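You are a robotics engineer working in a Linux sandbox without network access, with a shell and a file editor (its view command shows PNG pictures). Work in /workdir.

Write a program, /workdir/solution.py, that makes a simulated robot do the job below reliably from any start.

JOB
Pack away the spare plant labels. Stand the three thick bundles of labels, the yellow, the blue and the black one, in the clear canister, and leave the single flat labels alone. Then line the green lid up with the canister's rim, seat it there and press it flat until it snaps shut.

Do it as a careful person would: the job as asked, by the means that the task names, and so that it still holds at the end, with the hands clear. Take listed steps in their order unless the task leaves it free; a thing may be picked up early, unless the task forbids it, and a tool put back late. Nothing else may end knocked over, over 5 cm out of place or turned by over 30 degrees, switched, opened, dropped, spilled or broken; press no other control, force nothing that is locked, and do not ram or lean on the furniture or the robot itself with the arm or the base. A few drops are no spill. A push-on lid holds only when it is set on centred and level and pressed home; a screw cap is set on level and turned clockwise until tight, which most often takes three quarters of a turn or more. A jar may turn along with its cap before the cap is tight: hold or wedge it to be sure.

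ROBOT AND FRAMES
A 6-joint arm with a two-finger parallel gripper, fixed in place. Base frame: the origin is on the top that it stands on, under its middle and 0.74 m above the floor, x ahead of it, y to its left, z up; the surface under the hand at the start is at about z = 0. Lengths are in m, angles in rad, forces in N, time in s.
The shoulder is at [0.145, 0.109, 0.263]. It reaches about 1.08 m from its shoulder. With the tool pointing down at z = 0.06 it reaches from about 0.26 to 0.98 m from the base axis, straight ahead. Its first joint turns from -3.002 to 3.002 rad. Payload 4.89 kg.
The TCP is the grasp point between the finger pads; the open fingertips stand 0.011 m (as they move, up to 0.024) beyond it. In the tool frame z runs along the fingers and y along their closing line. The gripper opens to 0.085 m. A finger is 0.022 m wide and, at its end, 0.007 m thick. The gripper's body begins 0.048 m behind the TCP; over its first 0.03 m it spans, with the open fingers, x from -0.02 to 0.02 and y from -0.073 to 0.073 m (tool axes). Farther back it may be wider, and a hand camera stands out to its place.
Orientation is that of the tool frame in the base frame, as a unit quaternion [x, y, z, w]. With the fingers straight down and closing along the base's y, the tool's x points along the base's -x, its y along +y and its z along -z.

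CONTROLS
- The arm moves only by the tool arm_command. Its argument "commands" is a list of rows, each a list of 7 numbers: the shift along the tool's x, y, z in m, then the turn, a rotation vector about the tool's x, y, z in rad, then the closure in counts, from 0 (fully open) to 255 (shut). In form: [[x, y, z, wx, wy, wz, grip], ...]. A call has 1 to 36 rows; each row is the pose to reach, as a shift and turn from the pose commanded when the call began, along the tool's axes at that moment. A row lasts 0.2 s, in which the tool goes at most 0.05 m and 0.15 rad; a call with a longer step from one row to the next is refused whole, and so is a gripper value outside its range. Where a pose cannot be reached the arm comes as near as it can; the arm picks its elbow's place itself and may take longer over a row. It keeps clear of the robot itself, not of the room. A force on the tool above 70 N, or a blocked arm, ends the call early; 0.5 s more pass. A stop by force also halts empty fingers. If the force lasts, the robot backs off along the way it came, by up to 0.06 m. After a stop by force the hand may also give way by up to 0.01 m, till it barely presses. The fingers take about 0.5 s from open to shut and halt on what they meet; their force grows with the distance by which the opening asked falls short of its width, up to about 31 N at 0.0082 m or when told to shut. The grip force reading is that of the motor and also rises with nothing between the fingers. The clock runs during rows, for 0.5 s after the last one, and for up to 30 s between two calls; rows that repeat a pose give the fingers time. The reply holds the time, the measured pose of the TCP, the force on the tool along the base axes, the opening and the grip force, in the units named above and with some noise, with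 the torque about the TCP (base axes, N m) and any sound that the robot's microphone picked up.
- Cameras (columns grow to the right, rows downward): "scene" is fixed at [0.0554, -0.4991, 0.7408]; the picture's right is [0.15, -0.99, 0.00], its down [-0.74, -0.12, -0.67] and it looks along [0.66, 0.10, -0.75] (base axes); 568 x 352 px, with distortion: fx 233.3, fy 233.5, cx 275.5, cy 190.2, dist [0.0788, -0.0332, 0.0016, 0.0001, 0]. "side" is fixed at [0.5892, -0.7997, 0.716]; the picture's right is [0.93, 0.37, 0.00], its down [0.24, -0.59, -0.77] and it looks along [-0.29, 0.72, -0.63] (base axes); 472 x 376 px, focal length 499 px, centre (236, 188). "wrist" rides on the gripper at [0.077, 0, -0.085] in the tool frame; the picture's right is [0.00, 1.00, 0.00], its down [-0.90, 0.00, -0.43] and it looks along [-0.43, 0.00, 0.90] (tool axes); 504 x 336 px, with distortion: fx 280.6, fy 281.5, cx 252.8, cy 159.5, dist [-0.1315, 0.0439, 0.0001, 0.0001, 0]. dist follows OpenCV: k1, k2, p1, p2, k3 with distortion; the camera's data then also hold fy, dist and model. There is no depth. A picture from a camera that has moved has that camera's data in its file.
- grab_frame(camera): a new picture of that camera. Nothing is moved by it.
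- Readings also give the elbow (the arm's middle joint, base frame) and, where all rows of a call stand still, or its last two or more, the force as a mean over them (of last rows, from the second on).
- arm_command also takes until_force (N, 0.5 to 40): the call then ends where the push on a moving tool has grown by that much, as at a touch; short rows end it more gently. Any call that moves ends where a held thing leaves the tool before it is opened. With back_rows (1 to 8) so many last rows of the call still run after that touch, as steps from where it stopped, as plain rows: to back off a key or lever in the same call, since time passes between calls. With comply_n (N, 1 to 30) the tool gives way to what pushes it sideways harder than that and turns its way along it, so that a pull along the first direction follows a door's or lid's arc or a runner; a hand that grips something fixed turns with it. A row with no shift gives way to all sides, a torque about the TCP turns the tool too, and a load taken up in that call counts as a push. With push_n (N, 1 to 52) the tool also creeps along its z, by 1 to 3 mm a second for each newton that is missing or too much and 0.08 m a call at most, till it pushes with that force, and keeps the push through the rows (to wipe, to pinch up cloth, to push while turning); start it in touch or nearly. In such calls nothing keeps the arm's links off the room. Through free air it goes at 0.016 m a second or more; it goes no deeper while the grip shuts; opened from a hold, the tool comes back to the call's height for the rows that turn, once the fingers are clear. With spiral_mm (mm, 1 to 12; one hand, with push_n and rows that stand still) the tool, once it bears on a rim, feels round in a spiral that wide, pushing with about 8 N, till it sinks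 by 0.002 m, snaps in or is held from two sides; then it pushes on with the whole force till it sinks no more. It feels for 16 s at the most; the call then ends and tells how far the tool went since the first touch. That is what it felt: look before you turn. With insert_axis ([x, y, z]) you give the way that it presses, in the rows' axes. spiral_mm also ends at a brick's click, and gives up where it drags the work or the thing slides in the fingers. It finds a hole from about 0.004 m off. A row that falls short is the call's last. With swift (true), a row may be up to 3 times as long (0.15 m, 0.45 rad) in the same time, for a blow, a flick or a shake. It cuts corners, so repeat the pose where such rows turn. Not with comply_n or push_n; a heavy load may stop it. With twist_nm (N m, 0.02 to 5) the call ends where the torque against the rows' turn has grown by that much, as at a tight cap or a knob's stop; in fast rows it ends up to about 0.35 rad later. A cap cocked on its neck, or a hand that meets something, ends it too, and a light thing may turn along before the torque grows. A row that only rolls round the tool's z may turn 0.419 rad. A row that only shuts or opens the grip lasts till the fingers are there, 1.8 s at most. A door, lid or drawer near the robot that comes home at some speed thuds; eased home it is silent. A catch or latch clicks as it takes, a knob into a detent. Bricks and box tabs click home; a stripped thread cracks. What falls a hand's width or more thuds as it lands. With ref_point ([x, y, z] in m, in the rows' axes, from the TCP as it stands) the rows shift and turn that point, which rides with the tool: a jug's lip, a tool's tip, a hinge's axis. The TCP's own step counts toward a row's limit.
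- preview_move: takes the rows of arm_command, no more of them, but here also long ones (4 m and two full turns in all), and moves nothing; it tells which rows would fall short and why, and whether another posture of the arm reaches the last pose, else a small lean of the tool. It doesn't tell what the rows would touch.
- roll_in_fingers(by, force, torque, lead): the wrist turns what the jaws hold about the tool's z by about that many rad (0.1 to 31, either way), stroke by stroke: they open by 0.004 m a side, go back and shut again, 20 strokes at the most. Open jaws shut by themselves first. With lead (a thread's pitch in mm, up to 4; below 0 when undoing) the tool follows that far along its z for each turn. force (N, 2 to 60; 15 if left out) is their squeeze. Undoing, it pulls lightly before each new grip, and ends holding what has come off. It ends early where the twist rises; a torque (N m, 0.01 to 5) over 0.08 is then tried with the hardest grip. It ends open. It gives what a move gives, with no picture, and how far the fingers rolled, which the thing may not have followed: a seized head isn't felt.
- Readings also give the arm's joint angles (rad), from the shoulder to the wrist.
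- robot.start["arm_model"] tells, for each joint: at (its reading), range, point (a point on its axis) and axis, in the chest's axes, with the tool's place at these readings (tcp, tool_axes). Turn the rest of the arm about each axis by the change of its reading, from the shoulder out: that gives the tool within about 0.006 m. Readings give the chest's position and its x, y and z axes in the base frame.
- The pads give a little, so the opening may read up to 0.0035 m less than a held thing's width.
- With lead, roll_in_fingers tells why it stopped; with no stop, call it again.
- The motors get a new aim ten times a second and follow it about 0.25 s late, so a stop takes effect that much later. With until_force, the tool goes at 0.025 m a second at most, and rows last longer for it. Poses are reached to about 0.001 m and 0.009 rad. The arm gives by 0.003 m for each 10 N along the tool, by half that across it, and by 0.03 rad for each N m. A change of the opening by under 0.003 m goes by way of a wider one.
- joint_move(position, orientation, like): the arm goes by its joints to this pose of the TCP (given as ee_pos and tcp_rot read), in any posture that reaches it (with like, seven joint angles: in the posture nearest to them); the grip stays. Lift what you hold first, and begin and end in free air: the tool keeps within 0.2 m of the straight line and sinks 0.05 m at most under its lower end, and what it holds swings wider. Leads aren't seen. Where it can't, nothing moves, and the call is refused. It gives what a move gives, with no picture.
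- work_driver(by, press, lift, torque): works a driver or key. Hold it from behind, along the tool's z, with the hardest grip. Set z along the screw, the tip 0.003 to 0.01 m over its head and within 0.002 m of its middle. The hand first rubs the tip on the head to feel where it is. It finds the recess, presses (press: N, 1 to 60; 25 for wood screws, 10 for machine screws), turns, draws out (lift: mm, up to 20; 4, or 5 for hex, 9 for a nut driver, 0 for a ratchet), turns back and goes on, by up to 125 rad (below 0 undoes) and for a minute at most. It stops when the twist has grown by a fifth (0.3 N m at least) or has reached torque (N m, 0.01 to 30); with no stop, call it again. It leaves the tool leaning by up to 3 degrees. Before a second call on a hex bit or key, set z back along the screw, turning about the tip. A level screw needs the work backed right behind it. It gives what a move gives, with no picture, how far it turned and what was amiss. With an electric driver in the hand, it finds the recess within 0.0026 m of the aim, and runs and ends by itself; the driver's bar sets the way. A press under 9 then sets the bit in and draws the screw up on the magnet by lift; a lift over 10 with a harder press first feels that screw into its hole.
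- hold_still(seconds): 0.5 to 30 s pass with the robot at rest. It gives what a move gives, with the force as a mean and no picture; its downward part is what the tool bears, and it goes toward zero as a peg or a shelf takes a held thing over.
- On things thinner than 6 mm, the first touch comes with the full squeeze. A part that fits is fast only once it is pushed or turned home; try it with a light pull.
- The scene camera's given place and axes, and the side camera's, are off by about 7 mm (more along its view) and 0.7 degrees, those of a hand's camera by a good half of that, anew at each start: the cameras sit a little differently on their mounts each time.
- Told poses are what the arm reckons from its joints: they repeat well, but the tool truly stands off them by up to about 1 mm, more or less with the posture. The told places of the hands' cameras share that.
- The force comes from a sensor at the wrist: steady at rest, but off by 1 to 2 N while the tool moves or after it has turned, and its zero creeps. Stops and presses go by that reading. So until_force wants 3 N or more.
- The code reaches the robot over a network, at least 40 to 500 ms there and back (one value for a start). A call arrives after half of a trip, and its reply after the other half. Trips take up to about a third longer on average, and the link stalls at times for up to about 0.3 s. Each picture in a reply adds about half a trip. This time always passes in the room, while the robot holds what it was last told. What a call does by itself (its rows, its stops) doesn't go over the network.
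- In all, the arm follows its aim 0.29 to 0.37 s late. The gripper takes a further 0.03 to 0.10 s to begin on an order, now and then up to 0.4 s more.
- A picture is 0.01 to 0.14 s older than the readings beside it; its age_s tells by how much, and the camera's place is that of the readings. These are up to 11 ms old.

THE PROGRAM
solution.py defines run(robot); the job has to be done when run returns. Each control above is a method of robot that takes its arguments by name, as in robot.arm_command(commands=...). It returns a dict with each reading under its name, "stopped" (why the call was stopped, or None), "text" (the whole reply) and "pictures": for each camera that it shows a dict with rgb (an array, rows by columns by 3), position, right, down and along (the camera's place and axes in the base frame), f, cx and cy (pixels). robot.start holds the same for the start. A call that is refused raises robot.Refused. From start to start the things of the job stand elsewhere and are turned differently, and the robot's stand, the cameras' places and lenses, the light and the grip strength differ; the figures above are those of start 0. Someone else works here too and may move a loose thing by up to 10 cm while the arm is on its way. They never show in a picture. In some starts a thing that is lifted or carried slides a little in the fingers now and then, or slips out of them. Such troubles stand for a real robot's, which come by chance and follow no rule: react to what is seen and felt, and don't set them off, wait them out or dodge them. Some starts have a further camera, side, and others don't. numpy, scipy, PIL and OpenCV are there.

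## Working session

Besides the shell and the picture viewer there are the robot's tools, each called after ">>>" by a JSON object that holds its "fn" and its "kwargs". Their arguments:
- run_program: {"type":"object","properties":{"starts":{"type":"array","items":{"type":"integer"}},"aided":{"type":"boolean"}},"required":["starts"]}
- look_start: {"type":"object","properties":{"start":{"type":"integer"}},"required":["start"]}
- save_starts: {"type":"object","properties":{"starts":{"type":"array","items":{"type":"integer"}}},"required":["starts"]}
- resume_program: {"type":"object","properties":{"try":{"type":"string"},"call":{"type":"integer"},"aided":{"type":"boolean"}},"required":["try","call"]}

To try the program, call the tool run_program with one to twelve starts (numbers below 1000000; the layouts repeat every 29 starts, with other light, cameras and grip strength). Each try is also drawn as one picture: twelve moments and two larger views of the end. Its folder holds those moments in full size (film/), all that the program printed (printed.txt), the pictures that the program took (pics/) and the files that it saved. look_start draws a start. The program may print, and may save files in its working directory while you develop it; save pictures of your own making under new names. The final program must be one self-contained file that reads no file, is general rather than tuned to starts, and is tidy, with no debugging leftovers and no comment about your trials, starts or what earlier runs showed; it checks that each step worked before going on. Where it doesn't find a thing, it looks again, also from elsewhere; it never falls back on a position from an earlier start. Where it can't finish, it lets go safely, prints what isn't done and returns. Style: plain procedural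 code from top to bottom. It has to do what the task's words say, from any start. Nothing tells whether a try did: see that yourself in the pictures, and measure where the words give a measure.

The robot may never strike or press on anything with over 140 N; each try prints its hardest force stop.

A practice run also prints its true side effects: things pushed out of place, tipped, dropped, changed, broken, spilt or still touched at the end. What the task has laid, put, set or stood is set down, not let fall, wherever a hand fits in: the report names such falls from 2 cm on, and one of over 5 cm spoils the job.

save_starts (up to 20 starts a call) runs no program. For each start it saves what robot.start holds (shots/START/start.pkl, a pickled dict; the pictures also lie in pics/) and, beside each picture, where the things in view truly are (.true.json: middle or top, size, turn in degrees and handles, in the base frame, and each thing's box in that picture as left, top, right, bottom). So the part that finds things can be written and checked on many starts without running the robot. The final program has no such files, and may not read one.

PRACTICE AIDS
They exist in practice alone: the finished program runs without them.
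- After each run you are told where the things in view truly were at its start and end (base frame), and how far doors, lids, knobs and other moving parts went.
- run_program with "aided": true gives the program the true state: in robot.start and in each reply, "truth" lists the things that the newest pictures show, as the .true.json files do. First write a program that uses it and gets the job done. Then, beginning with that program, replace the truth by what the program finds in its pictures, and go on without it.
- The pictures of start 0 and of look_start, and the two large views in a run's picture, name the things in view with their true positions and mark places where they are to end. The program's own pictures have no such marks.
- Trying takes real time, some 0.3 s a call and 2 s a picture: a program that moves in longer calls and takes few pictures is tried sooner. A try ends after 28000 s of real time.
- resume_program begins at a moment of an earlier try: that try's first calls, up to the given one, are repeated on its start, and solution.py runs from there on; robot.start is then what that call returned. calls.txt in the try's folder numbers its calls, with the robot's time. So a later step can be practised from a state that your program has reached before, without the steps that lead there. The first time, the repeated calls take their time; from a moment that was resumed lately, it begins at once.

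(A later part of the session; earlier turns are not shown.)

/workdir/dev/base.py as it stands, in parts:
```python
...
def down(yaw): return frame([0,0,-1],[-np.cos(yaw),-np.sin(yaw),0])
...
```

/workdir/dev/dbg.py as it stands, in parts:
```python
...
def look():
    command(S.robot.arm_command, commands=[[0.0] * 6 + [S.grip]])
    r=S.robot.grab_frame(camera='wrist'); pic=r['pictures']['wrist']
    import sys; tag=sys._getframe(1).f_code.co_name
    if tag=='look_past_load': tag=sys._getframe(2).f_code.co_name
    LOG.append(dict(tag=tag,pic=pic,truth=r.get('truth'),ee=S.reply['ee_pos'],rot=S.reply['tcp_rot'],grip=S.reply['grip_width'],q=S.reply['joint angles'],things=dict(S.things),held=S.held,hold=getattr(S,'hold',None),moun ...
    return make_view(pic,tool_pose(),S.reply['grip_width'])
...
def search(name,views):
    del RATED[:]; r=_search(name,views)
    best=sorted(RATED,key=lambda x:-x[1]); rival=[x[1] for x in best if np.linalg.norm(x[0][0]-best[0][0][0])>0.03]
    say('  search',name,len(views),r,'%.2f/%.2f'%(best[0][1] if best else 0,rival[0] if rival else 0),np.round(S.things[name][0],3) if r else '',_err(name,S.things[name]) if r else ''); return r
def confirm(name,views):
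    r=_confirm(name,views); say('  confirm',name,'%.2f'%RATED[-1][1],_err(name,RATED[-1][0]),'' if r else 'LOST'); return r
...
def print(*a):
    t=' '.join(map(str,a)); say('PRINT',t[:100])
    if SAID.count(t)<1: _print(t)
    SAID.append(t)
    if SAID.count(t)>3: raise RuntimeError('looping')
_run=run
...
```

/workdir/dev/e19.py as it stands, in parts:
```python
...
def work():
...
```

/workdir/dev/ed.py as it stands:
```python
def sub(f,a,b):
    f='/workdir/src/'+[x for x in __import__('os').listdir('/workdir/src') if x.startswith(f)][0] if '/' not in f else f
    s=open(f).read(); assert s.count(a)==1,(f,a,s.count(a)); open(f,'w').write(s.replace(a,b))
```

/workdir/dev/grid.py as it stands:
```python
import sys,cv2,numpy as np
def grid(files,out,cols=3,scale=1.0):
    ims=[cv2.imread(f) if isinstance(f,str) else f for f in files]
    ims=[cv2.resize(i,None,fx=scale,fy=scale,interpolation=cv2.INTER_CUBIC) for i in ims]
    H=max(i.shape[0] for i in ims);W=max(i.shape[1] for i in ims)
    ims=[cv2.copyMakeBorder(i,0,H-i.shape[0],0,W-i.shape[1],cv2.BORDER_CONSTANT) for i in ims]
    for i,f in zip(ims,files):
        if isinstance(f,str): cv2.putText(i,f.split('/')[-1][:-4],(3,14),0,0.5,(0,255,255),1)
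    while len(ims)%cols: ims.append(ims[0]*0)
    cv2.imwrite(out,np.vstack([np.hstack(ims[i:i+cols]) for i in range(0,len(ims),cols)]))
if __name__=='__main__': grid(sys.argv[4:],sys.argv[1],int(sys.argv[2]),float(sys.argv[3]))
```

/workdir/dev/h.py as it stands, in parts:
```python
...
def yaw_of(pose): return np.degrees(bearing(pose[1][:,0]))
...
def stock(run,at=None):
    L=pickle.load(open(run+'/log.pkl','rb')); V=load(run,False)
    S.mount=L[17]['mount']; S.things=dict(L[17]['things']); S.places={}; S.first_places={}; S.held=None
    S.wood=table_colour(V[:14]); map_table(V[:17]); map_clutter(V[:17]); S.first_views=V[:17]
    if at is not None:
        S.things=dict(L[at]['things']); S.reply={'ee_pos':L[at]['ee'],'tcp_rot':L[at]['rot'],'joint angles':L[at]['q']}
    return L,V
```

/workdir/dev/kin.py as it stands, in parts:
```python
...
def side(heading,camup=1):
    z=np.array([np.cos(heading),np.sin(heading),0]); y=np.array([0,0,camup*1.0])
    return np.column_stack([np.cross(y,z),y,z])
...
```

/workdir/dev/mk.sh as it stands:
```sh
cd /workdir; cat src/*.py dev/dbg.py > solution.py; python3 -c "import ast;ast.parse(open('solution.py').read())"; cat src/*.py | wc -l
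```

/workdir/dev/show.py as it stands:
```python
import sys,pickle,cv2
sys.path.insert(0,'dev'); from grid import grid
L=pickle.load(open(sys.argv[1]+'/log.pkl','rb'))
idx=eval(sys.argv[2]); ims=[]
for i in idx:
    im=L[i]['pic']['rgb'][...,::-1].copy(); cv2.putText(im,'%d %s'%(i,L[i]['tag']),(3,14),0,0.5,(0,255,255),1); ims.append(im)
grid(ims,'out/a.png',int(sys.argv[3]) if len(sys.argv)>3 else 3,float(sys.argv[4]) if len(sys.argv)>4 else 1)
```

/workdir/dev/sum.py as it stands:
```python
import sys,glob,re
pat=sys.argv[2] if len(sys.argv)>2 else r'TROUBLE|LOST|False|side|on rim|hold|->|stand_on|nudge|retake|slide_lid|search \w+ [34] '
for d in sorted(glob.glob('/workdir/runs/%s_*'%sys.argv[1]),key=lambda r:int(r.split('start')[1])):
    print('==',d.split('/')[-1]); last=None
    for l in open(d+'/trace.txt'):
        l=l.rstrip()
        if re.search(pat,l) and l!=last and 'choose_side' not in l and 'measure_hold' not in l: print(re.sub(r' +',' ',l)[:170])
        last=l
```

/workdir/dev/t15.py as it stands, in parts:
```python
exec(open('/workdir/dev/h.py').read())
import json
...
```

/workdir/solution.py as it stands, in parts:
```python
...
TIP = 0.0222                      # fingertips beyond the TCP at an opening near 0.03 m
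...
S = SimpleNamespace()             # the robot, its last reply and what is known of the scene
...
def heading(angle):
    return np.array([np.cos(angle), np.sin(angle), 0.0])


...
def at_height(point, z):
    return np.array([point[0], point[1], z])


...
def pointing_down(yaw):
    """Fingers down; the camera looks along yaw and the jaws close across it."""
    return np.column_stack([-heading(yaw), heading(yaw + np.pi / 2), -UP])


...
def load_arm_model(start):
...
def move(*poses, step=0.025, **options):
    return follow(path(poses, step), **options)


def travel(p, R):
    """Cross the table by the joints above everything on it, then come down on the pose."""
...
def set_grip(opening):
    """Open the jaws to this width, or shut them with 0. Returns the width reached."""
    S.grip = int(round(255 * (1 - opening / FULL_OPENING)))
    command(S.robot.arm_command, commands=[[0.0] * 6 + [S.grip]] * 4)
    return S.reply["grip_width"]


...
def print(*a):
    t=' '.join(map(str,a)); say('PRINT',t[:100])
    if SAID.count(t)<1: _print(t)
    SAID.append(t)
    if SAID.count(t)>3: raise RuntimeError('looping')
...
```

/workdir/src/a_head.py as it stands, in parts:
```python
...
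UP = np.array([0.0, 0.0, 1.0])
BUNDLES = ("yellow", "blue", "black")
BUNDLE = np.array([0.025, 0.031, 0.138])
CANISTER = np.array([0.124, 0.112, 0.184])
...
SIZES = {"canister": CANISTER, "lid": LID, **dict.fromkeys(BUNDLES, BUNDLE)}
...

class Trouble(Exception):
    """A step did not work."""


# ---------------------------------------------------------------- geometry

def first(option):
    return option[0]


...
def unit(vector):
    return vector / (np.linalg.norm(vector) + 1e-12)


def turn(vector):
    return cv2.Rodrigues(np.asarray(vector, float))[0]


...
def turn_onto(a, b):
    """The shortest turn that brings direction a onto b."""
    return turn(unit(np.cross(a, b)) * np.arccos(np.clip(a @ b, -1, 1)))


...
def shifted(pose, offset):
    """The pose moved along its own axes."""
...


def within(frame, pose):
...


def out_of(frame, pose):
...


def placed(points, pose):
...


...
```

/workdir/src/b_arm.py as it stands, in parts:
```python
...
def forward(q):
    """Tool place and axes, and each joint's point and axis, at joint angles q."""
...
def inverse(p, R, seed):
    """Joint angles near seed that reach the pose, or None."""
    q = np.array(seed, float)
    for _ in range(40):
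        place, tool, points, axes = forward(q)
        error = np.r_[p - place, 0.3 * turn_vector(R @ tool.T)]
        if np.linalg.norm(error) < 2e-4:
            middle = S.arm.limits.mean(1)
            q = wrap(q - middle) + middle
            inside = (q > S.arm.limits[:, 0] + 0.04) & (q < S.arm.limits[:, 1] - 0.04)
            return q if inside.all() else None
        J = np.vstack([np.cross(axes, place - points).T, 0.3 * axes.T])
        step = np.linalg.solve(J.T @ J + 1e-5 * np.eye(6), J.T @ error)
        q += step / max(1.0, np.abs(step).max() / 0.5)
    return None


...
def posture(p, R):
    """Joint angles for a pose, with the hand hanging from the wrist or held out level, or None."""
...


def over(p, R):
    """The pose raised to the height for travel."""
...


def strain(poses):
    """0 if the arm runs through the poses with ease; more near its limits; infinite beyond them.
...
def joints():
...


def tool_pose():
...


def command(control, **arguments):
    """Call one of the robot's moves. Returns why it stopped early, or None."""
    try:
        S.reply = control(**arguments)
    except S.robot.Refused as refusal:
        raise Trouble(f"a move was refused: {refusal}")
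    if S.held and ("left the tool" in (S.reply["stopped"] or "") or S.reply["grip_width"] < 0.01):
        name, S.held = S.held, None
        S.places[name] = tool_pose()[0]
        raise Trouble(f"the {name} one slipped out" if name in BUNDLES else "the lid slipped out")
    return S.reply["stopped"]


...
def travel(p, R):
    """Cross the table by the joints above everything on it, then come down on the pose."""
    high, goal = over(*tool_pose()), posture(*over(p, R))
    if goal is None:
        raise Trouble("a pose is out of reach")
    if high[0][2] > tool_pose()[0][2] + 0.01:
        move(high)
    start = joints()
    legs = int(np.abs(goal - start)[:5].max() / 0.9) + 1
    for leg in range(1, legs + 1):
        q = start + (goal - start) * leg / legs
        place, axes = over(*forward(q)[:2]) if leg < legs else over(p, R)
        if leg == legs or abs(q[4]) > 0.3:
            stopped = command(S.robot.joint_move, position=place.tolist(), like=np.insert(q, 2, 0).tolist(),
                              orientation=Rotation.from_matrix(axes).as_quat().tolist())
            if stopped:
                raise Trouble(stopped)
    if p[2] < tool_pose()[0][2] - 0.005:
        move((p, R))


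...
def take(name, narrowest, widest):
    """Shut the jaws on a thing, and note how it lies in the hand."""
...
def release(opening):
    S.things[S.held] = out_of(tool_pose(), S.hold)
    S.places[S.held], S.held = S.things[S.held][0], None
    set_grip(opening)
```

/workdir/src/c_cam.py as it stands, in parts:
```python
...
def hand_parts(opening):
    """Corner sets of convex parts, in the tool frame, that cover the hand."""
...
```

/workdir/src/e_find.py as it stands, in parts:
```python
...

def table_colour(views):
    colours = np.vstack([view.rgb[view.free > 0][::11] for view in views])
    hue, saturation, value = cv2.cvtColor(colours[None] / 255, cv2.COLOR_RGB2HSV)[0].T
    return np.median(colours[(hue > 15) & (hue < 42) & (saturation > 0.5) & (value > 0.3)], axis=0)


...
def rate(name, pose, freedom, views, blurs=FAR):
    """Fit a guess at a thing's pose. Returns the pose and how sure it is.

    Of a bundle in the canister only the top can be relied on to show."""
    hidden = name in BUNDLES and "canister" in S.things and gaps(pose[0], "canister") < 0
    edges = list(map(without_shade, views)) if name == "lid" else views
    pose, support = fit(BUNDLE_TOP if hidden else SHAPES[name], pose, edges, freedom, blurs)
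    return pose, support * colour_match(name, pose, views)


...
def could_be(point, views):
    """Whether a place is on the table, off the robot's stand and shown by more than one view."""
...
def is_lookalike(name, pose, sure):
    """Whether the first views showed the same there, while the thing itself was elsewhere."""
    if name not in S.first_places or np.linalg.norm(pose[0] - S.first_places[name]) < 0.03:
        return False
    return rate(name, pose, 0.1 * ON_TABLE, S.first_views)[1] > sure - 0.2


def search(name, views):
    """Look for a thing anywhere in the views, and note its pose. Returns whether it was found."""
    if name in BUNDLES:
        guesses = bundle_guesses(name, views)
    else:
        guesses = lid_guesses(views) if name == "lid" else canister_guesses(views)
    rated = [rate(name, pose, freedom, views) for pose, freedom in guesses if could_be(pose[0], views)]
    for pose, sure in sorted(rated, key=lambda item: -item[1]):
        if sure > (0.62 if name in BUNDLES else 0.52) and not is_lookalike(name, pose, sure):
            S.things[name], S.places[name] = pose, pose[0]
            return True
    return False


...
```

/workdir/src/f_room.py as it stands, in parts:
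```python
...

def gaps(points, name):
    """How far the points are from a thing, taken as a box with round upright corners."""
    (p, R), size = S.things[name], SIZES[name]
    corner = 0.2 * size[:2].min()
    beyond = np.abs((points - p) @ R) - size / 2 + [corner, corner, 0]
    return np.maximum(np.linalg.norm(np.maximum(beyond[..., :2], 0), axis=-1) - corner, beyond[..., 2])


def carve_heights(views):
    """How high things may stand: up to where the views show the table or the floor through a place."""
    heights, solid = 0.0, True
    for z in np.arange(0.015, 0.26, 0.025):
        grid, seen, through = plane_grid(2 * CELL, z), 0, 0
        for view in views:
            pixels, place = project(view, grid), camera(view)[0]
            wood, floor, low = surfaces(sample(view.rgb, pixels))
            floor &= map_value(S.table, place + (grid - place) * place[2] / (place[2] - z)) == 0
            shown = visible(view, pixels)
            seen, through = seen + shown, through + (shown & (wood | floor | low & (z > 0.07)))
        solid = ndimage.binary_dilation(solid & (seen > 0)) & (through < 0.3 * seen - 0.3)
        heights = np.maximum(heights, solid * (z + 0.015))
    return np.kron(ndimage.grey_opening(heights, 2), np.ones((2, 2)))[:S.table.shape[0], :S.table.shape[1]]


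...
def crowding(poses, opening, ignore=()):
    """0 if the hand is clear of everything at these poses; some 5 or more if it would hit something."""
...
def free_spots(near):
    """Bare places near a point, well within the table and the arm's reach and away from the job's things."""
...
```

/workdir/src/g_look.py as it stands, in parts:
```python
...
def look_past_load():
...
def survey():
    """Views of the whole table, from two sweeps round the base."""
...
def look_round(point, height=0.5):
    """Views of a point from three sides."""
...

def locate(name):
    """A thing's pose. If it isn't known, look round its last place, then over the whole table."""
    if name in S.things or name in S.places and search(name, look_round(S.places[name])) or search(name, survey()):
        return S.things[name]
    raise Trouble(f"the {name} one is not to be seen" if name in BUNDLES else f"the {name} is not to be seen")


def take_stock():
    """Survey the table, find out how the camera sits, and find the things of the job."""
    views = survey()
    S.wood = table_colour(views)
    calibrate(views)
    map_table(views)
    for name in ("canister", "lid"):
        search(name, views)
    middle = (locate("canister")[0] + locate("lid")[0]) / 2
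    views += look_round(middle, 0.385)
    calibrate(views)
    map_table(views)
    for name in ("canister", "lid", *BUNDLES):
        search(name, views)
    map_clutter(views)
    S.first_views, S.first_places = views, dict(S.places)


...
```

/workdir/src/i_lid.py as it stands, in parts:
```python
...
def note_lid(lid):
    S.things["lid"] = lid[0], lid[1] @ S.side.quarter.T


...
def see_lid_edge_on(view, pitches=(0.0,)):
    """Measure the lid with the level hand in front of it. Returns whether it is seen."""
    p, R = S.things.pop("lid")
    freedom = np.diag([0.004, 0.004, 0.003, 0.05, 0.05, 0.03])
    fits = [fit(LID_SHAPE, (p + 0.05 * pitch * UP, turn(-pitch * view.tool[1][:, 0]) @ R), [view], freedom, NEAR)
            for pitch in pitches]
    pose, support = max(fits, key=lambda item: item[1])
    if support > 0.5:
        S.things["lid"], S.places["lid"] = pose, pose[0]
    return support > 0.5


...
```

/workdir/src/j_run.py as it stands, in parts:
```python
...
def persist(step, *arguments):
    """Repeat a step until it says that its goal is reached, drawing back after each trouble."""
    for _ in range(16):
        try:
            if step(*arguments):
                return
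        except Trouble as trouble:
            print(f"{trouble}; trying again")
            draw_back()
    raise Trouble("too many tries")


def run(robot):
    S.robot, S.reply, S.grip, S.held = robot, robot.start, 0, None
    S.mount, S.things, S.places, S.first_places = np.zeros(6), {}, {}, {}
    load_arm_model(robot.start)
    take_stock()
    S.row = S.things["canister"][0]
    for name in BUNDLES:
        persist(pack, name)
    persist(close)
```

View /workdir/runs/039_start9/film.png

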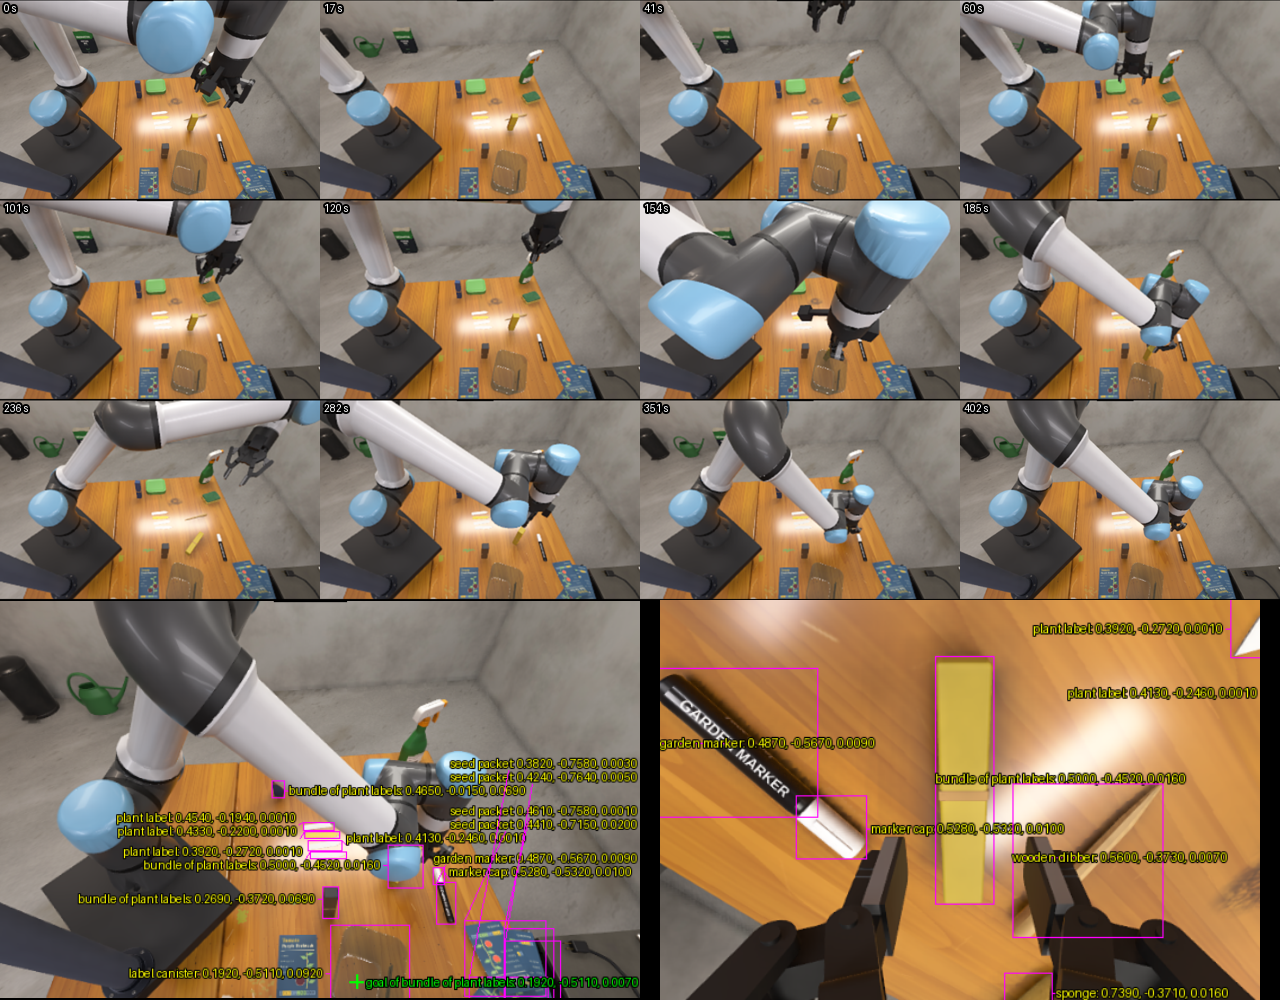

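```bash
cd /workdir; cat > dev/x1.py <<'E'


def run(robot):
    S.robot, S.reply, S.grip, S.held = robot, robot.start, 0, None
    load_arm_model(robot.start)
    def can():
        T=robot.grab_frame(camera='wrist')['truth']+robot.grab_frame(camera='scene')['truth']
        return [t for t in T if 'label can' in t['name']][0]
    t=can()
    for opening,x in ((0.038,0.0),(0.038,0.031),(0.034,0.031),(0.034,-0.031)):
        t=can(); c=np.array(t['centre']); yaw=np.radians(t['yaw'])+np.pi/2
        if heading(yaw)@c<0: yaw+=np.pi
        R=pointing_down(yaw); p=c+x*heading(yaw)
        w=set_grip(opening); travel(at_height(p,0.22),R); move((at_height(p,0.165),R),step=0.01)
        f0=np.array(robot.hold_still(seconds=0.5)['wrist_force']); out=[]
        for depth in range(12,44,4):
            z=0.142-depth/1000+TIP
            try: move((at_height(p,z),R),step=0.002)
            except Trouble as e: out.append(str(e)); break
            f=np.array(robot.hold_still(seconds=0.5)['wrist_force'])-f0
            out.append('%d:%.1f'%(depth,np.linalg.norm(f)))
            if np.linalg.norm(f)>4: break
        move((at_height(p,0.3),R),step=0.01); t2=can()
        print(round(w,4),x,' '.join(out),np.round(np.array(t2['centre'])-c,3),t2['yaw']-t['yaw'])
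E
cat src/*.py dev/x1.py > solution.py
```

```text
(no output)
```

>>> {"fn": "run_program", "kwargs": {"starts": [1], "aided": true}}

```text
start 1: the program ran to its end; ended at 142 s after 100 calls; force stops 0; side effects: none; picture: runs/040_start1/film.png
truly, at the start (base frame, m): bundle of plant labels middle [0.452, 0.051, 0.069], turned 21.0 degrees; label canister middle [0.529, -0.262, 0.092], turned -1.0 degrees; bundle of plant labels middle [0.301, -0.177, 0.069], turned 88.0 degrees; bundle of plant labels middle [0.385, -0.126, 0.069], turned -156.0 degrees; plant mister trigger middle [0.829, 0.235, 0.18], turned to -0.0 degrees (shut 0.0, open 20.0); plant mister middle [0.8, 0.225, 0.112], turned -160.0 degrees; canister lid middle [0.45, 0.19, 0.014], turned 180.0 degrees
truly, at the end (base frame, m): bundle of plant labels middle [0.452, 0.051, 0.069], turned 21.0 degrees; label canister middle [0.529, -0.262, 0.092], turned -2.0 degrees; bundle of plant labels middle [0.301, -0.177, 0.069], turned 88.0 degrees; bundle of plant labels middle [0.385, -0.126, 0.069], turned -156.0 degrees; plant label middle [0.47, -0.115, 0.001], turned 178.0 degrees; plant label middle [0.466, -0.082, 0.001], turned -175.0 degrees; plant label middle [0.462, -0.049, 0.001], turned 178.0 degrees; garden marker middle [0.745, -0.257, 0.009], turned 176.0 degrees; marker cap middle [0.749, -0.203, 0.01], turned 176.0 degrees; wooden dibber middle [0.66, -0.067, 0.007], turned -96.0 degrees; seed packet middle [0.371, -0.388, 0.001], turned -4.0 degrees; plant label middle [0.458, -0.016, 0.001], turned -177.0 degrees; soil block middle [0.518, -0.556, 0.026], turned 176.0 degrees; soil block middle [0.578, -0.56, 0.026], turned 175.0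 degrees; seed packet middle [0.817, -0.394, 0.02], turned -175.0 degrees; soil block middle [0.631, -0.564, 0.026], turned 177.0 degrees
truly, parts that move: plant mister trigger turns from 0 (shut) to 20 (open) degrees: -0 at the start, -0 to -0 on the way, -0 at the end
0.0381 0.0 12:0.4 16:1.3 20:0.3 24:0.4 28:0.5 32:4.1 [0. 0. 0.] 0.0
0.0381 0.031 12:0.3 16:1.3 20:1.1 24:1.1 28:0.7 32:3.7 36:16.0 [0. 0. 0.] 0.0
0.0339 0.031 12:0.4 16:0.9 20:0.9 24:0.4 28:0.4 32:0.6 36:9.2 [0. 0. 0.] -1.0
0.0339 -0.031 12:0.9 16:1.1 20:0.5 24:1.4 28:1.2 32:0.7 36:9.2 [0. 0. 0.] 0.0
```

```bash
cd /workdir; cat > src/h_bundles.py <<'E'
# ---------------------------------------------------------------- the bundles

OPENING = 0.046                   # of the jaws round a bundle
TOP_GRIP = 0.025                  # the most of a standing bundle's top that they can cover in the canister
FLOOR_Z = 0.004                   # the canister's floor
HALF_ROW = 0.0465                 # the bundles stand in a row across it, this far each way


def is_standing(pose):
    return abs(pose[1][2, 2]) > 0.9


def grasps(pose):
    """Tool poses that take a bundle, each with a price for the work that it leaves to do.

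    Only a straight hold across the wide side of its top fits into the canister."""
    middle, axes = pose
    for k, sign in ((0, 1), (0, -1), (1, 1), (1, -1)):
        across = sign * axes[:, k]
        if abs(across[2]) > 0.6:
            continue
        if is_standing(pose):
            ways = [(0, TOP_GRIP, 3 - 3 * k), (0, 0.014, 4.5 - 3 * k), (0.45, 0.028, 4), (-0.45, 0.028, 4)]
        else:
            ways = [(0.8, BUNDLE[2] / 2 - 0.01, 6), (0, BUNDLE[2] / 2, 10)]
        for lean, depth, price in ways:
            along = turn(-lean * across) @ unit(across * across[2] - UP)
            tips = middle - np.sign(along @ axes[:, 2]) * axes[:, 2] * (BUNDLE[2] / 2 - depth)
            if not is_standing(pose):
                tips = tips + (0.011 * np.sin(lean) - 0.009) * UP
            yield (tips - TIP * along, np.column_stack([np.cross(across, along), across, along])), price


def best_grasp(name, pose):
    """The cost of the best way to take a bundle that has this pose, and the tool's pose for it."""
    options = []
    for grasp, price in grasps(pose):
        way = [shifted(grasp, [0, 0, -back]) for back in (0.0, 0.03, 0.07, 0.13)]
        cost = price + strain([way[0], way[-1], over(*way[-1])])
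        if cost < np.inf:
            options.append((cost + crowding(way, OPENING, [name]) + 0.1 * abs(posture(*grasp)[5]), grasp))
    return min(options, key=first, default=(np.inf, None))


def pick_bundle(name):
    """Take a bundle, checking its place twice on the way down."""
    before = S.things[name]
    cost, grasp = best_grasp(name, before)
    if cost > 22:
        raise Trouble(f"there is no room to take the {name} bundle")
    set_grip(OPENING)
    travel(*shifted(grasp, [0, 0, -0.14]))
    for back in (0.055, 0.0):
        if not confirm(name, [look()]):
            raise Trouble(f"the {name} bundle is not where it was")
        aim = out_of(S.things[name], within(before, grasp))
        move(shifted(aim, [0, 0, -back]), step=0.015)
    take(name, 0.021, 0.035)


def fits_canister():
    return abs(S.hold[1][1, 1]) > 0.95 and abs(S.hold[1][2, 2]) > 0.99


def stand_on_table():
    """Set the held bundle down where it is easy to take again: upright if the hold allows it, else flat."""
    name, (offset, axes) = S.held, S.hold
    k = 2 if abs(axes[2, 2]) > 0.5 else np.argmax(np.abs(axes[2]))
    upright = turn_onto(-np.sign(axes[2, k]) * pointing_down(0) @ axes[:, k], UP) @ pointing_down(0)
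    options = []
    for spot in free_spots(tool_pose()[0]):
        for yaw in np.arange(0, 2 * np.pi, np.pi / 4):
            R = turn(UP * yaw) @ upright
            pose = at_height(spot, BUNDLE[k] / 2) - R @ offset, R
            cost = strain([pose, over(*pose)])
            if cost < np.inf:
                cost += 0.3 * np.abs(posture(*over(*pose)) - joints()).sum()
                options.append((cost + crowding([pose, shifted(pose, [0, 0, -0.06])], OPENING), pose))
    options = [(cost + best_grasp(name, out_of(pose, S.hold))[0], pose) for cost, pose in sorted(options, key=first)[:14]]
    if not options:
        raise Trouble("there is no free spot on the table")
    p, R = min(options, key=first)[1]
    travel(p + 0.03 * UP, R)
    move((p - 0.008 * UP, R), step=0.003, until_force=5)
    release(OPENING)
    move(shifted(tool_pose(), [0, 0, -0.06]), step=0.015)
    S.things.pop(name)


def row_frame():
    """The canister's foot, with x across its narrow way."""
    p, R = S.things["canister"]
    return at_height(p, FLOOR_Z), R @ turn(UP * np.pi / 2)


def next_slot():
    """Where along the row the next bundle goes, and how much room it has to spare there."""
    taken = sorted(within(row_frame(), S.things[name])[0][0] for name in BUNDLES if in_canister(name))
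    ends = np.r_[-HALF_ROW, np.add.outer(taken, [-BUNDLE[0] / 2, BUNDLE[0] / 2]).ravel(), HALF_ROW]
    low, high = max(ends.reshape(-1, 2), key=lambda pair: pair[1] - pair[0])
    spare = high - low - BUNDLE[0]
    return low + BUNDLE[0] / 2 + min(0.004, spare / 2), spare


def put_in_canister():
    """Lower the held bundle into the next place of the row until it stands, and let go."""
    def hand(x, z, yaw):
        p, R = out_of(row_frame(), (np.array([x, 0, z]), pointing_down(yaw)))
        return p - R @ (S.hold[0] * [1, 0, 1]) + BUNDLE[2] / 2 * UP, R

    def effort(yaw):
        poses = [hand(next_slot()[0], z, yaw) for z in (0.0, CANISTER[2] + 0.05)]
        return strain(poses) + (0.1 * abs(posture(*poses[1])[5] - joints()[5]) if strain(poses) < np.inf else 0)

    name, before, yaw = S.held, S.things["canister"][0], min((0, np.pi), key=effort)
    travel(*hand(next_slot()[0], CANISTER[2] + 0.05, yaw))
    if not confirm("canister", [look_past_load()]) or np.linalg.norm(S.things["canister"][0] - before) > 0.008:
        S.things.pop("canister", None)
        raise Trouble("the canister is not where it was")
    slot, spare = next_slot()
    entry = slot + np.clip(spare / 2 - 0.004, 0, 0.004) + 0.002
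    move(hand(entry, CANISTER[2] + 0.03, yaw))
    if move(hand(entry, 0.06, yaw), hand(slot, 0.035, yaw), step=0.01, until_force=8):
        raise Trouble("the bundle met something in the canister")
    move(hand(slot, -0.004, yaw), step=0.003, until_force=5)
    release(0.037)
    S.things[name] = at_height(S.things[name][0], FLOOR_Z + BUNDLE[2] / 2), row_frame()[1]
    move((at_height(tool_pose()[0], 0.3), tool_pose()[1]), step=0.02)
    view = look()
    for other in ("canister", *filter(in_canister, BUNDLES)):
        confirm(other, [view])


def pack(name):
    """One step towards standing a bundle in the canister. Returns whether it stands there."""
    locate("canister")
    if S.held and fits_canister():
        put_in_canister()
    elif S.held:
        stand_on_table()
    elif is_standing(locate(name)) and in_canister(name):
        return True
    else:
        pick_bundle(name)
    return False


E
python3 - <<'E'
exec(open('dev/ed.py').read())
sub('b_','''    start = joints()
    legs = int(np.abs(goal - start)[:5].max() / 0.9) + 1
    for leg in range(1, legs + 1):
        q = start + (goal - start) * leg / legs
        place, axes = over(*forward(q)[:2]) if leg < legs else over(p, R)
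        if leg == legs or abs(q[4]) > 0.3:
            stopped = command(S.robot.joint_move, position=place.tolist(), like=np.insert(q, 2, 0).tolist(),
                              orientation=Rotation.from_matrix(axes).as_quat().tolist())
            if stopped:
                raise Trouble(stopped)
    if p[2] < tool_pose()[0][2] - 0.005:
        move((p, R))
''','''    legs = int((np.abs(goal - joints()) * [1, 1, 1, 1, 1, 0.5]).max() / 0.9) + 1
    qs = [q for q in np.linspace(joints(), goal, legs + 1)[1:-1] if abs(q[4]) > 0.3]
    poses = [over(*forward(q)[:2]) for q in qs] + [over(p, R)]
    if S.held in BUNDLES:
        return move(*poses, (p, R))
    for q, (place, axes) in zip(qs + [goal], poses):
        stopped = command(S.robot.joint_move, position=place.tolist(), like=np.insert(q, 2, 0).tolist(),
                          orientation=Rotation.from_matrix(axes).as_quat().tolist())
        if stopped:
            raise Trouble(stopped)
    if p[2] < tool_pose()[0][2] - 0.005:
        move((p, R))
''')
sub('b_','''"""Cross the table by the joints above everything on it, then come down on the pose."""''','''"""Cross the table above everything on it, slowly with a bundle, then come down on the pose."""''')
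sub('b_','''        S.places[name] = tool_pose()[0]
''','''        S.last[name] = tool_pose()
''')
sub('b_','''    S.things[S.held] = out_of(tool_pose(), S.hold)
    S.places[S.held], S.held = S.things[S.held][0], None
''','''    name, S.held = S.held, None
    note(name, out_of(tool_pose(), S.hold))
''')
sub('e_','''def table_colour(''','''def gaps(points, name, pose=None):
    """How far the points are from a thing, taken as a box with round upright corners."""
    (p, R), size = pose or S.things[name], SIZES[name]
    corner = 0.2 * size[:2].min()
    beyond = np.abs((points - p) @ R) - size / 2 + [corner, corner, 0]
    return np.maximum(np.linalg.norm(np.maximum(beyond[..., :2], 0), axis=-1) - corner, beyond[..., 2])


def in_canister(name, pose=None):
    pose = pose or S.things.get(name)
    return name in BUNDLES and pose and "canister" in S.last and gaps(pose[0], "canister", S.last["canister"]) < 0


def note(name, pose):
    """Take down a thing's pose. What stands in the canister has moved along with it."""
    if name == "canister" and name in S.last:
        if pose[1][:, 0] @ S.last[name][1][:, 0] < 0:
            pose = pose[0], pose[1] * [-1, -1, 1]
        for other in filter(in_canister, BUNDLES):
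            note(other, out_of(pose, within(S.last[name], S.things[other])))
    S.things[name] = S.last[name] = pose


def table_colour(''')
s=open('src/f_room.py').read(); a=s.index('def gaps('); b=s.index('def carve_heights'); open('src/f_room.py','w').write(s[:a]+s[b:])
sub('e_','''    hidden = name in BUNDLES and "canister" in S.things and gaps(pose[0], "canister") < 0
''','')
sub('e_','BUNDLE_TOP if hidden else','BUNDLE_TOP if in_canister(name, pose) else')
sub('e_','''            S.things[name], S.places[name] = pose, pose[0]
            return True''','''            note(name, pose)
            return True''')
sub('e_','''        S.things[name], S.places[name] = pose, pose[0]
    return found''','''        note(name, pose)
    return found''')
sub('e_','''name not in S.first_places or np.linalg.norm(pose[0] - S.first_places[name])''','''name not in S.first or np.linalg.norm(pose[0] - S.first[name][0])''')
sub('g_','''    if name in S.things or name in S.places and search(name, look_round(S.places[name])) or search(name, survey()):
        return S.things[name]
    raise Trouble(f"the {name} one is not to be seen" if name in BUNDLES else f"the {name} is not to be seen")
''','''    if name not in S.things and name in S.last:
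        review(look_round(S.last[name][0]))
    if name not in S.things:
        review(survey())
    if name not in S.things:
        raise Trouble(f"{title(name)} is not to be seen")
    return S.things[name]
''')
sub('g_','''def locate(name):''','''def review(views):
    """Check each thing that the views should show, and search them for all that is missing."""
    for name in SIZES:
        if name in S.things and could_be(S.things[name][0], views):
            confirm(name, views)
        if name not in S.things and name != S.held:
            search(name, views)


def locate(name):''')
sub('g_','S.first_views, S.first_places = views, dict(S.places)','S.first_views, S.first = views, dict(S.things)')
sub('i_','''        S.things["lid"], S.places["lid"] = pose, pose[0]
''','''        note("lid", pose)
''')
sub('i_','''    S.things["lid"] = lid[0], lid[1] @ S.side.quarter.T''','''    note("lid", (lid[0], lid[1] @ S.side.quarter.T))''')
sub('a_','''class Trouble(Exception):
    """A step did not work."""
''','''class Trouble(Exception):
    """A step did not work."""


def title(name):
    return f"the {name} bundle" if name in BUNDLES else f"the {name}"
''')
sub('b_','''f"the {name} one slipped out" if name in BUNDLES else "the lid slipped out"''','''f"{title(name)} slipped out"''')
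sub('j_','S.mount, S.things, S.places, S.first_places =','S.mount, S.things, S.last, S.first =')
sub('j_','''    S.row = S.things["canister"][0]
''','')
sub('j_','range(16)','range(40)')
sub('/workdir/dev/h.py','S.places={}; S.first_places={}','S.last=dict(S.things); S.first={}')
sub('/workdir/dev/dbg.py','SAID.count(t)>3','SAID.count(t)>(3 if "slipped" not in t else 9)')
E
grep -n "S.places\|S.row" src/*.py; sh dev/mk.sh
```

```text
1305
```

>>> {"fn": "run_program", "kwargs": {"starts": [9,14], "aided": true}}

```text
start 9: the program ran to its end; ended at 374 s after 213 calls; force stops 0; side effects: none; picture: runs/041_start9/film.png
truly, at the start (base frame, m): bundle of plant labels middle [0.48, -0.387, 0.069], turned 40.0 degrees; label canister middle [0.244, -0.499, 0.092], turned 24.0 degrees; bundle of plant labels middle [0.269, -0.372, 0.069], turned -138.0 degrees; bundle of plant labels middle [0.465, -0.015, 0.069], turned -146.0 degrees; garden marker middle [0.487, -0.567, 0.009], turned 131.0 degrees; marker cap middle [0.528, -0.532, 0.01], turned 131.0 degrees; plant label middle [0.392, -0.272, 0.001], turned 133.0 degrees; wooden dibber middle [0.56, -0.373, 0.007], turned -141.0 degrees; plant label middle [0.413, -0.246, 0.001], turned 140.0 degrees
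truly, at the end (base frame, m): bundle of plant labels middle [0.256, -0.527, 0.073], turned -66.0 degrees; label canister middle [0.244, -0.499, 0.092], turned 24.0 degrees; bundle of plant labels middle [0.303, -0.411, 0.016], turned -140.0 degrees; bundle of plant labels middle [0.244, -0.5, 0.073], turned 114.0 degrees; soil block middle [0.115, -0.618, 0.026], turned 131.0 degrees; soil block middle [0.154, -0.663, 0.026], turned 130.0 degrees; seed packet middle [0.129, -0.395, 0.001], turned -49.0 degrees; soil block middle [0.189, -0.703, 0.026], turned 132.0 degrees; soil block middle [0.078, -0.649, 0.026], turned 131.0 degrees; soil block middle [0.117, -0.694, 0.026], turned 132.0 degrees; soil block middle [0.225, -0.744, 0.026], turned 131.0 degrees; soil block middle [0.153, -0.735, 0.026], turned 131.0 degrees; garden marker middle [0.487, -0.567, 0.009], turned 131.0 degrees; soil block middle [0.04, -0.679, 0.026], turned 131.0 degrees
the yellow bundle slipped out; trying again
the blue bundle slipped out; trying again
there is no room to take the black bundle; trying again
^^^^^^^^^^^^^^^
  File "solution.py", line 1358, in print
    if SAID.count(t)>(3 if "slipped" not in t else 9): raise RuntimeError('looping')
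                                                       ^^^^^^^^^^^^^^^^^^^^^^^^^^^^^
RuntimeError: looping

start 14: the program ran to its end; ended at 112 s after 74 calls; force stops 0; side effects: none; picture: runs/041_start14/film.png
truly, at the start (base frame, m): bundle of plant labels middle [0.683, -0.294, 0.069], turned 90.0 degrees; label canister middle [0.369, -0.547, 0.092], turned -126.0 degrees; bundle of plant labels middle [0.197, -0.501, 0.069], turned 167.0 degrees; bundle of plant labels middle [0.291, -0.236, 0.069], turned 175.0 degrees; canister lid middle [0.523, -0.113, 0.014], turned 135.0 degrees; plant label middle [0.383, -0.264, 0.001], turned 138.0 degrees
truly, at the end (base frame, m): bundle of plant labels middle [0.693, -0.405, 0.013], turned 142.0 degrees; label canister middle [0.369, -0.547, 0.092], turned -126.0 degrees; bundle of plant labels middle [0.197, -0.501, 0.069], turned 167.0 degrees; bundle of plant labels middle [0.291, -0.236, 0.069], turned 175.0 degrees; plant mister middle [0.795, -0.336, 0.112], turned 155.0 degrees; plant mister trigger middle [0.823, -0.349, 0.18], turned to -0.0 degrees (shut 0.0, open 20.0); sponge middle [0.664, -0.447, 0.016]; canister lid middle [0.523, -0.113, 0.014], turned 135.0 degrees; wooden dibber middle [0.49, -0.443, 0.007], turned -141.0 degrees; plant label middle [0.383, -0.264, 0.001], turned 138.0 degrees; plant label middle [0.363, -0.291, 0.001], turned 133.0 degrees; plant label middle [0.342, -0.317, 0.001], turned 140.0 degrees; plant label middle [0.322, -0.343, 0.001], turned 133.0 degrees; marker cap middle [0.457, -0.603, 0.01], turned 131.0 degrees; garden marker middle [0.416, -0.638, 0.009], turned 131.0 degrees
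truly, parts that move: plant mister trigger turns from 0 (shut) to 20 (open) degrees: -0 at the start, -0 to -0 on the way, -0 at the end
the yellow bundle slipped out; trying again
ollow(path(poses, step), **options)
  File "solution.py", line 216, in follow
    raise Trouble(stopped or "the arm fell short of a pose")
<run_path>.Trouble: stopped in row 1: the held thing left the tool; the commanded pose is now the measured one
```

```bash
cd /workdir; python3 dev/sum.py 041 'TROUBLE|LOST|search \w+ (3|14) |pick_b|put_in|stand_on' | cut -c1-110; tail -5 runs/041_start14/calls.txt
```

```text
== 041_start9
13 49s search canister 14 True 0.71/0.32 [ 0.244 -0.499 0.092] e[0 0 0] y0.4 t0/0
13 49s search lid 14 True 0.62/0.06 [ 0.594 -0.042 0.014]
16 82s pick_bundle yellow
18 120s put_in_canister
18 126s TROUBLE the yellow bundle slipped out
21 141s search yellow 3 True 0.76/0.39 [ 0.395 -0.527 0.014] e[ 0 0 -2] y-0.3 t89/90
21 141s pick_bundle yellow
23 161s stand_on_table
26 198s search yellow 3 True 0.74/0.36 [ 0.475 -0.133 0.069] e[0 0 0] y0.9 t0/180
26 198s confirm black 0.14 e[-25 46 53] y-19.4 t0/90 LOST
26 198s search black 3 True 0.88/0.27 [ 0.302 -0.411 0.014] e[-1 0 -2] y0.8 t89/90
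26 198s pick_bundle yellow
28 216s put_in_canister
30 244s pick_bundle blue
32 262s put_in_canister
32 265s TROUBLE the blue bundle slipped out
35 284s search blue 3 True 0.84/0.13 [ 0.466 -0.016 0.069] e[0 0 0] y-2.4 t0/0
35 284s pick_bundle blue
37 300s put_in_canister
37 302s TROUBLE the blue bundle slipped out
40 323s search blue 3 True 0.82/0.13 [ 0.465 -0.017 0.069] e[ 0 -1 0] y-1.7 t0/0
40 323s pick_bundle blue
42 339s put_in_canister
44 368s pick_bundle black
44 368s TROUBLE there is no room to take the black bundle
44 371s pick_bundle black
44 371s TROUBLE there is no room to take the black bundle
44 372s pick_bundle black
44 372s TROUBLE there is no room to take the black bundle
44 374s pick_bundle black
44 374s TROUBLE there is no room to take the black bundle
== 041_start14
13 46s search canister 14 True 0.71/0.21 [ 0.367 -0.547 0.092] e[-2 0 0] y-0.1 t0/0
13 46s search lid 14 True 0.63/0.11 [ 0.52 -0.114 0.014]
16 73s pick_bundle yellow
18 104s stand_on_table
18 111s TROUBLE the yellow bundle slipped out
70 101.9 s arm_command
71 103.6 s arm_command
72 108.0 s arm_command
73 111.1 s arm_command
74 111.8 s arm_command
```

```bash
cd /workdir; python3 dev/show.py runs/041_start9 "[21,22,23,24,25,44]" 3 0.85; cat > dev/t17.py <<'E'
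exec(open('/workdir/dev/h.py').read())
run,at,name=sys.argv[1],int(sys.argv[2]),sys.argv[3]
L,V=stock(run,at)
print({k:(np.round(v[0],3),round(yaw_of(v))) for k,v in S.things.items()})
for grasp,price in grasps(S.things[name]):
    way = [shifted(grasp, [0, 0, -back]) for back in (0.0, 0.03, 0.07, 0.13)]
    q=posture(*grasp)
    cloud = np.vstack([(part[:, None] * share + part * (1 - share)).reshape(-1, 3) for part in hand_parts(OPENING) for share in (0.2, 0.4)])
    pts=np.vstack([placed(cloud,p) for p in way])
    print(price,np.round(grasp[1][:,2],2),'strain %.1f crowd %.1f'%(strain([way[0], way[-1], over(*way[-1])]),crowding(way,OPENING,[name])),None if q is None else np.round(q,2),{n:round(1000*gaps(pts,n).min()) for n in S.things if n!=name})
E
python3 dev/t17.py runs/041_start9 22 yellow; python3 dev/t17.py runs/041_start9 44 black
```

```text
{'lid': (array([ 0.593, -0.043,  0.014]), 135), 'blue': (array([ 0.464, -0.015,  0.069]), 35), 'canister': (array([ 0.244, -0.499,  0.092]), 24), 'yellow': (array([ 0.395, -0.527,  0.014]), 180), 'black': (array([ 0.269, -0.373,  0.069]), 42)}
6 [ 0.    0.72 -0.7 ] strain inf crowd 4.1 [-1.31  1.09  1.    1.3   1.38 -2.95] {'lid': 441, 'blue': 499, 'canister': 45, 'black': 168}
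10 [-0.01  0.   -1.  ] strain 0.0 crowd 0.0 [-1.22  0.71  1.79  2.5   1.58 -2.78] {'lid': 387, 'blue': 439, 'canister': 19, 'black': 125}
6 [-0.01 -0.72 -0.7 ] strain 0.0 crowd 0.0 [-1.06  0.92  2.12  3.77  1.94  0.37] {'lid': 199, 'blue': 179, 'canister': 27, 'black': 50}
10 [-0.01  0.   -1.  ] strain 0.0 crowd 0.0 [-1.22  0.71  1.79  2.5   1.58  0.36] {'lid': 348, 'blue': 396, 'canister': 19, 'black': 99}
{'black': (array([ 0.302, -0.411,  0.014]), -139), 'yellow': (array([ 0.256, -0.527,  0.073]), 114), 'lid': (array([ 0.593, -0.043,  0.014]), 135), 'canister': (array([ 0.243, -0.499,  0.092]), 24), 'blue': (array([ 0.243, -0.5  ,  0.073]), 114)}
6 [-0.47  0.54 -0.7 ] strain 0.5 crowd 26.1 [-1.18  0.84  1.53  1.6   1.81  2.92] {'yellow': 33, 'lid': 351, 'canister': -18, 'blue': 28}
10 [-0.01 -0.01 -1.  ] strain 0.0 crowd 30.4 [-1.32  0.52  2.24  2.76  1.58  2.68] {'yellow': 50, 'lid': 341, 'canister': -22, 'blue': 27}
6 [ 0.46 -0.55 -0.7 ] strain inf crowd 7.6 [-1.65  1.05  2.63  4.31  1.04 -0.62] {'yellow': 84, 'lid': 334, 'canister': 4, 'blue': 60}
10 [-0.01 -0.01 -1.  ] strain 0.0 crowd 30.4 [-1.32  0.52  2.24  2.76  1.58 -0.46] {'yellow': 50, 'lid': 341, 'canister': -22, 'blue': 27}
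```

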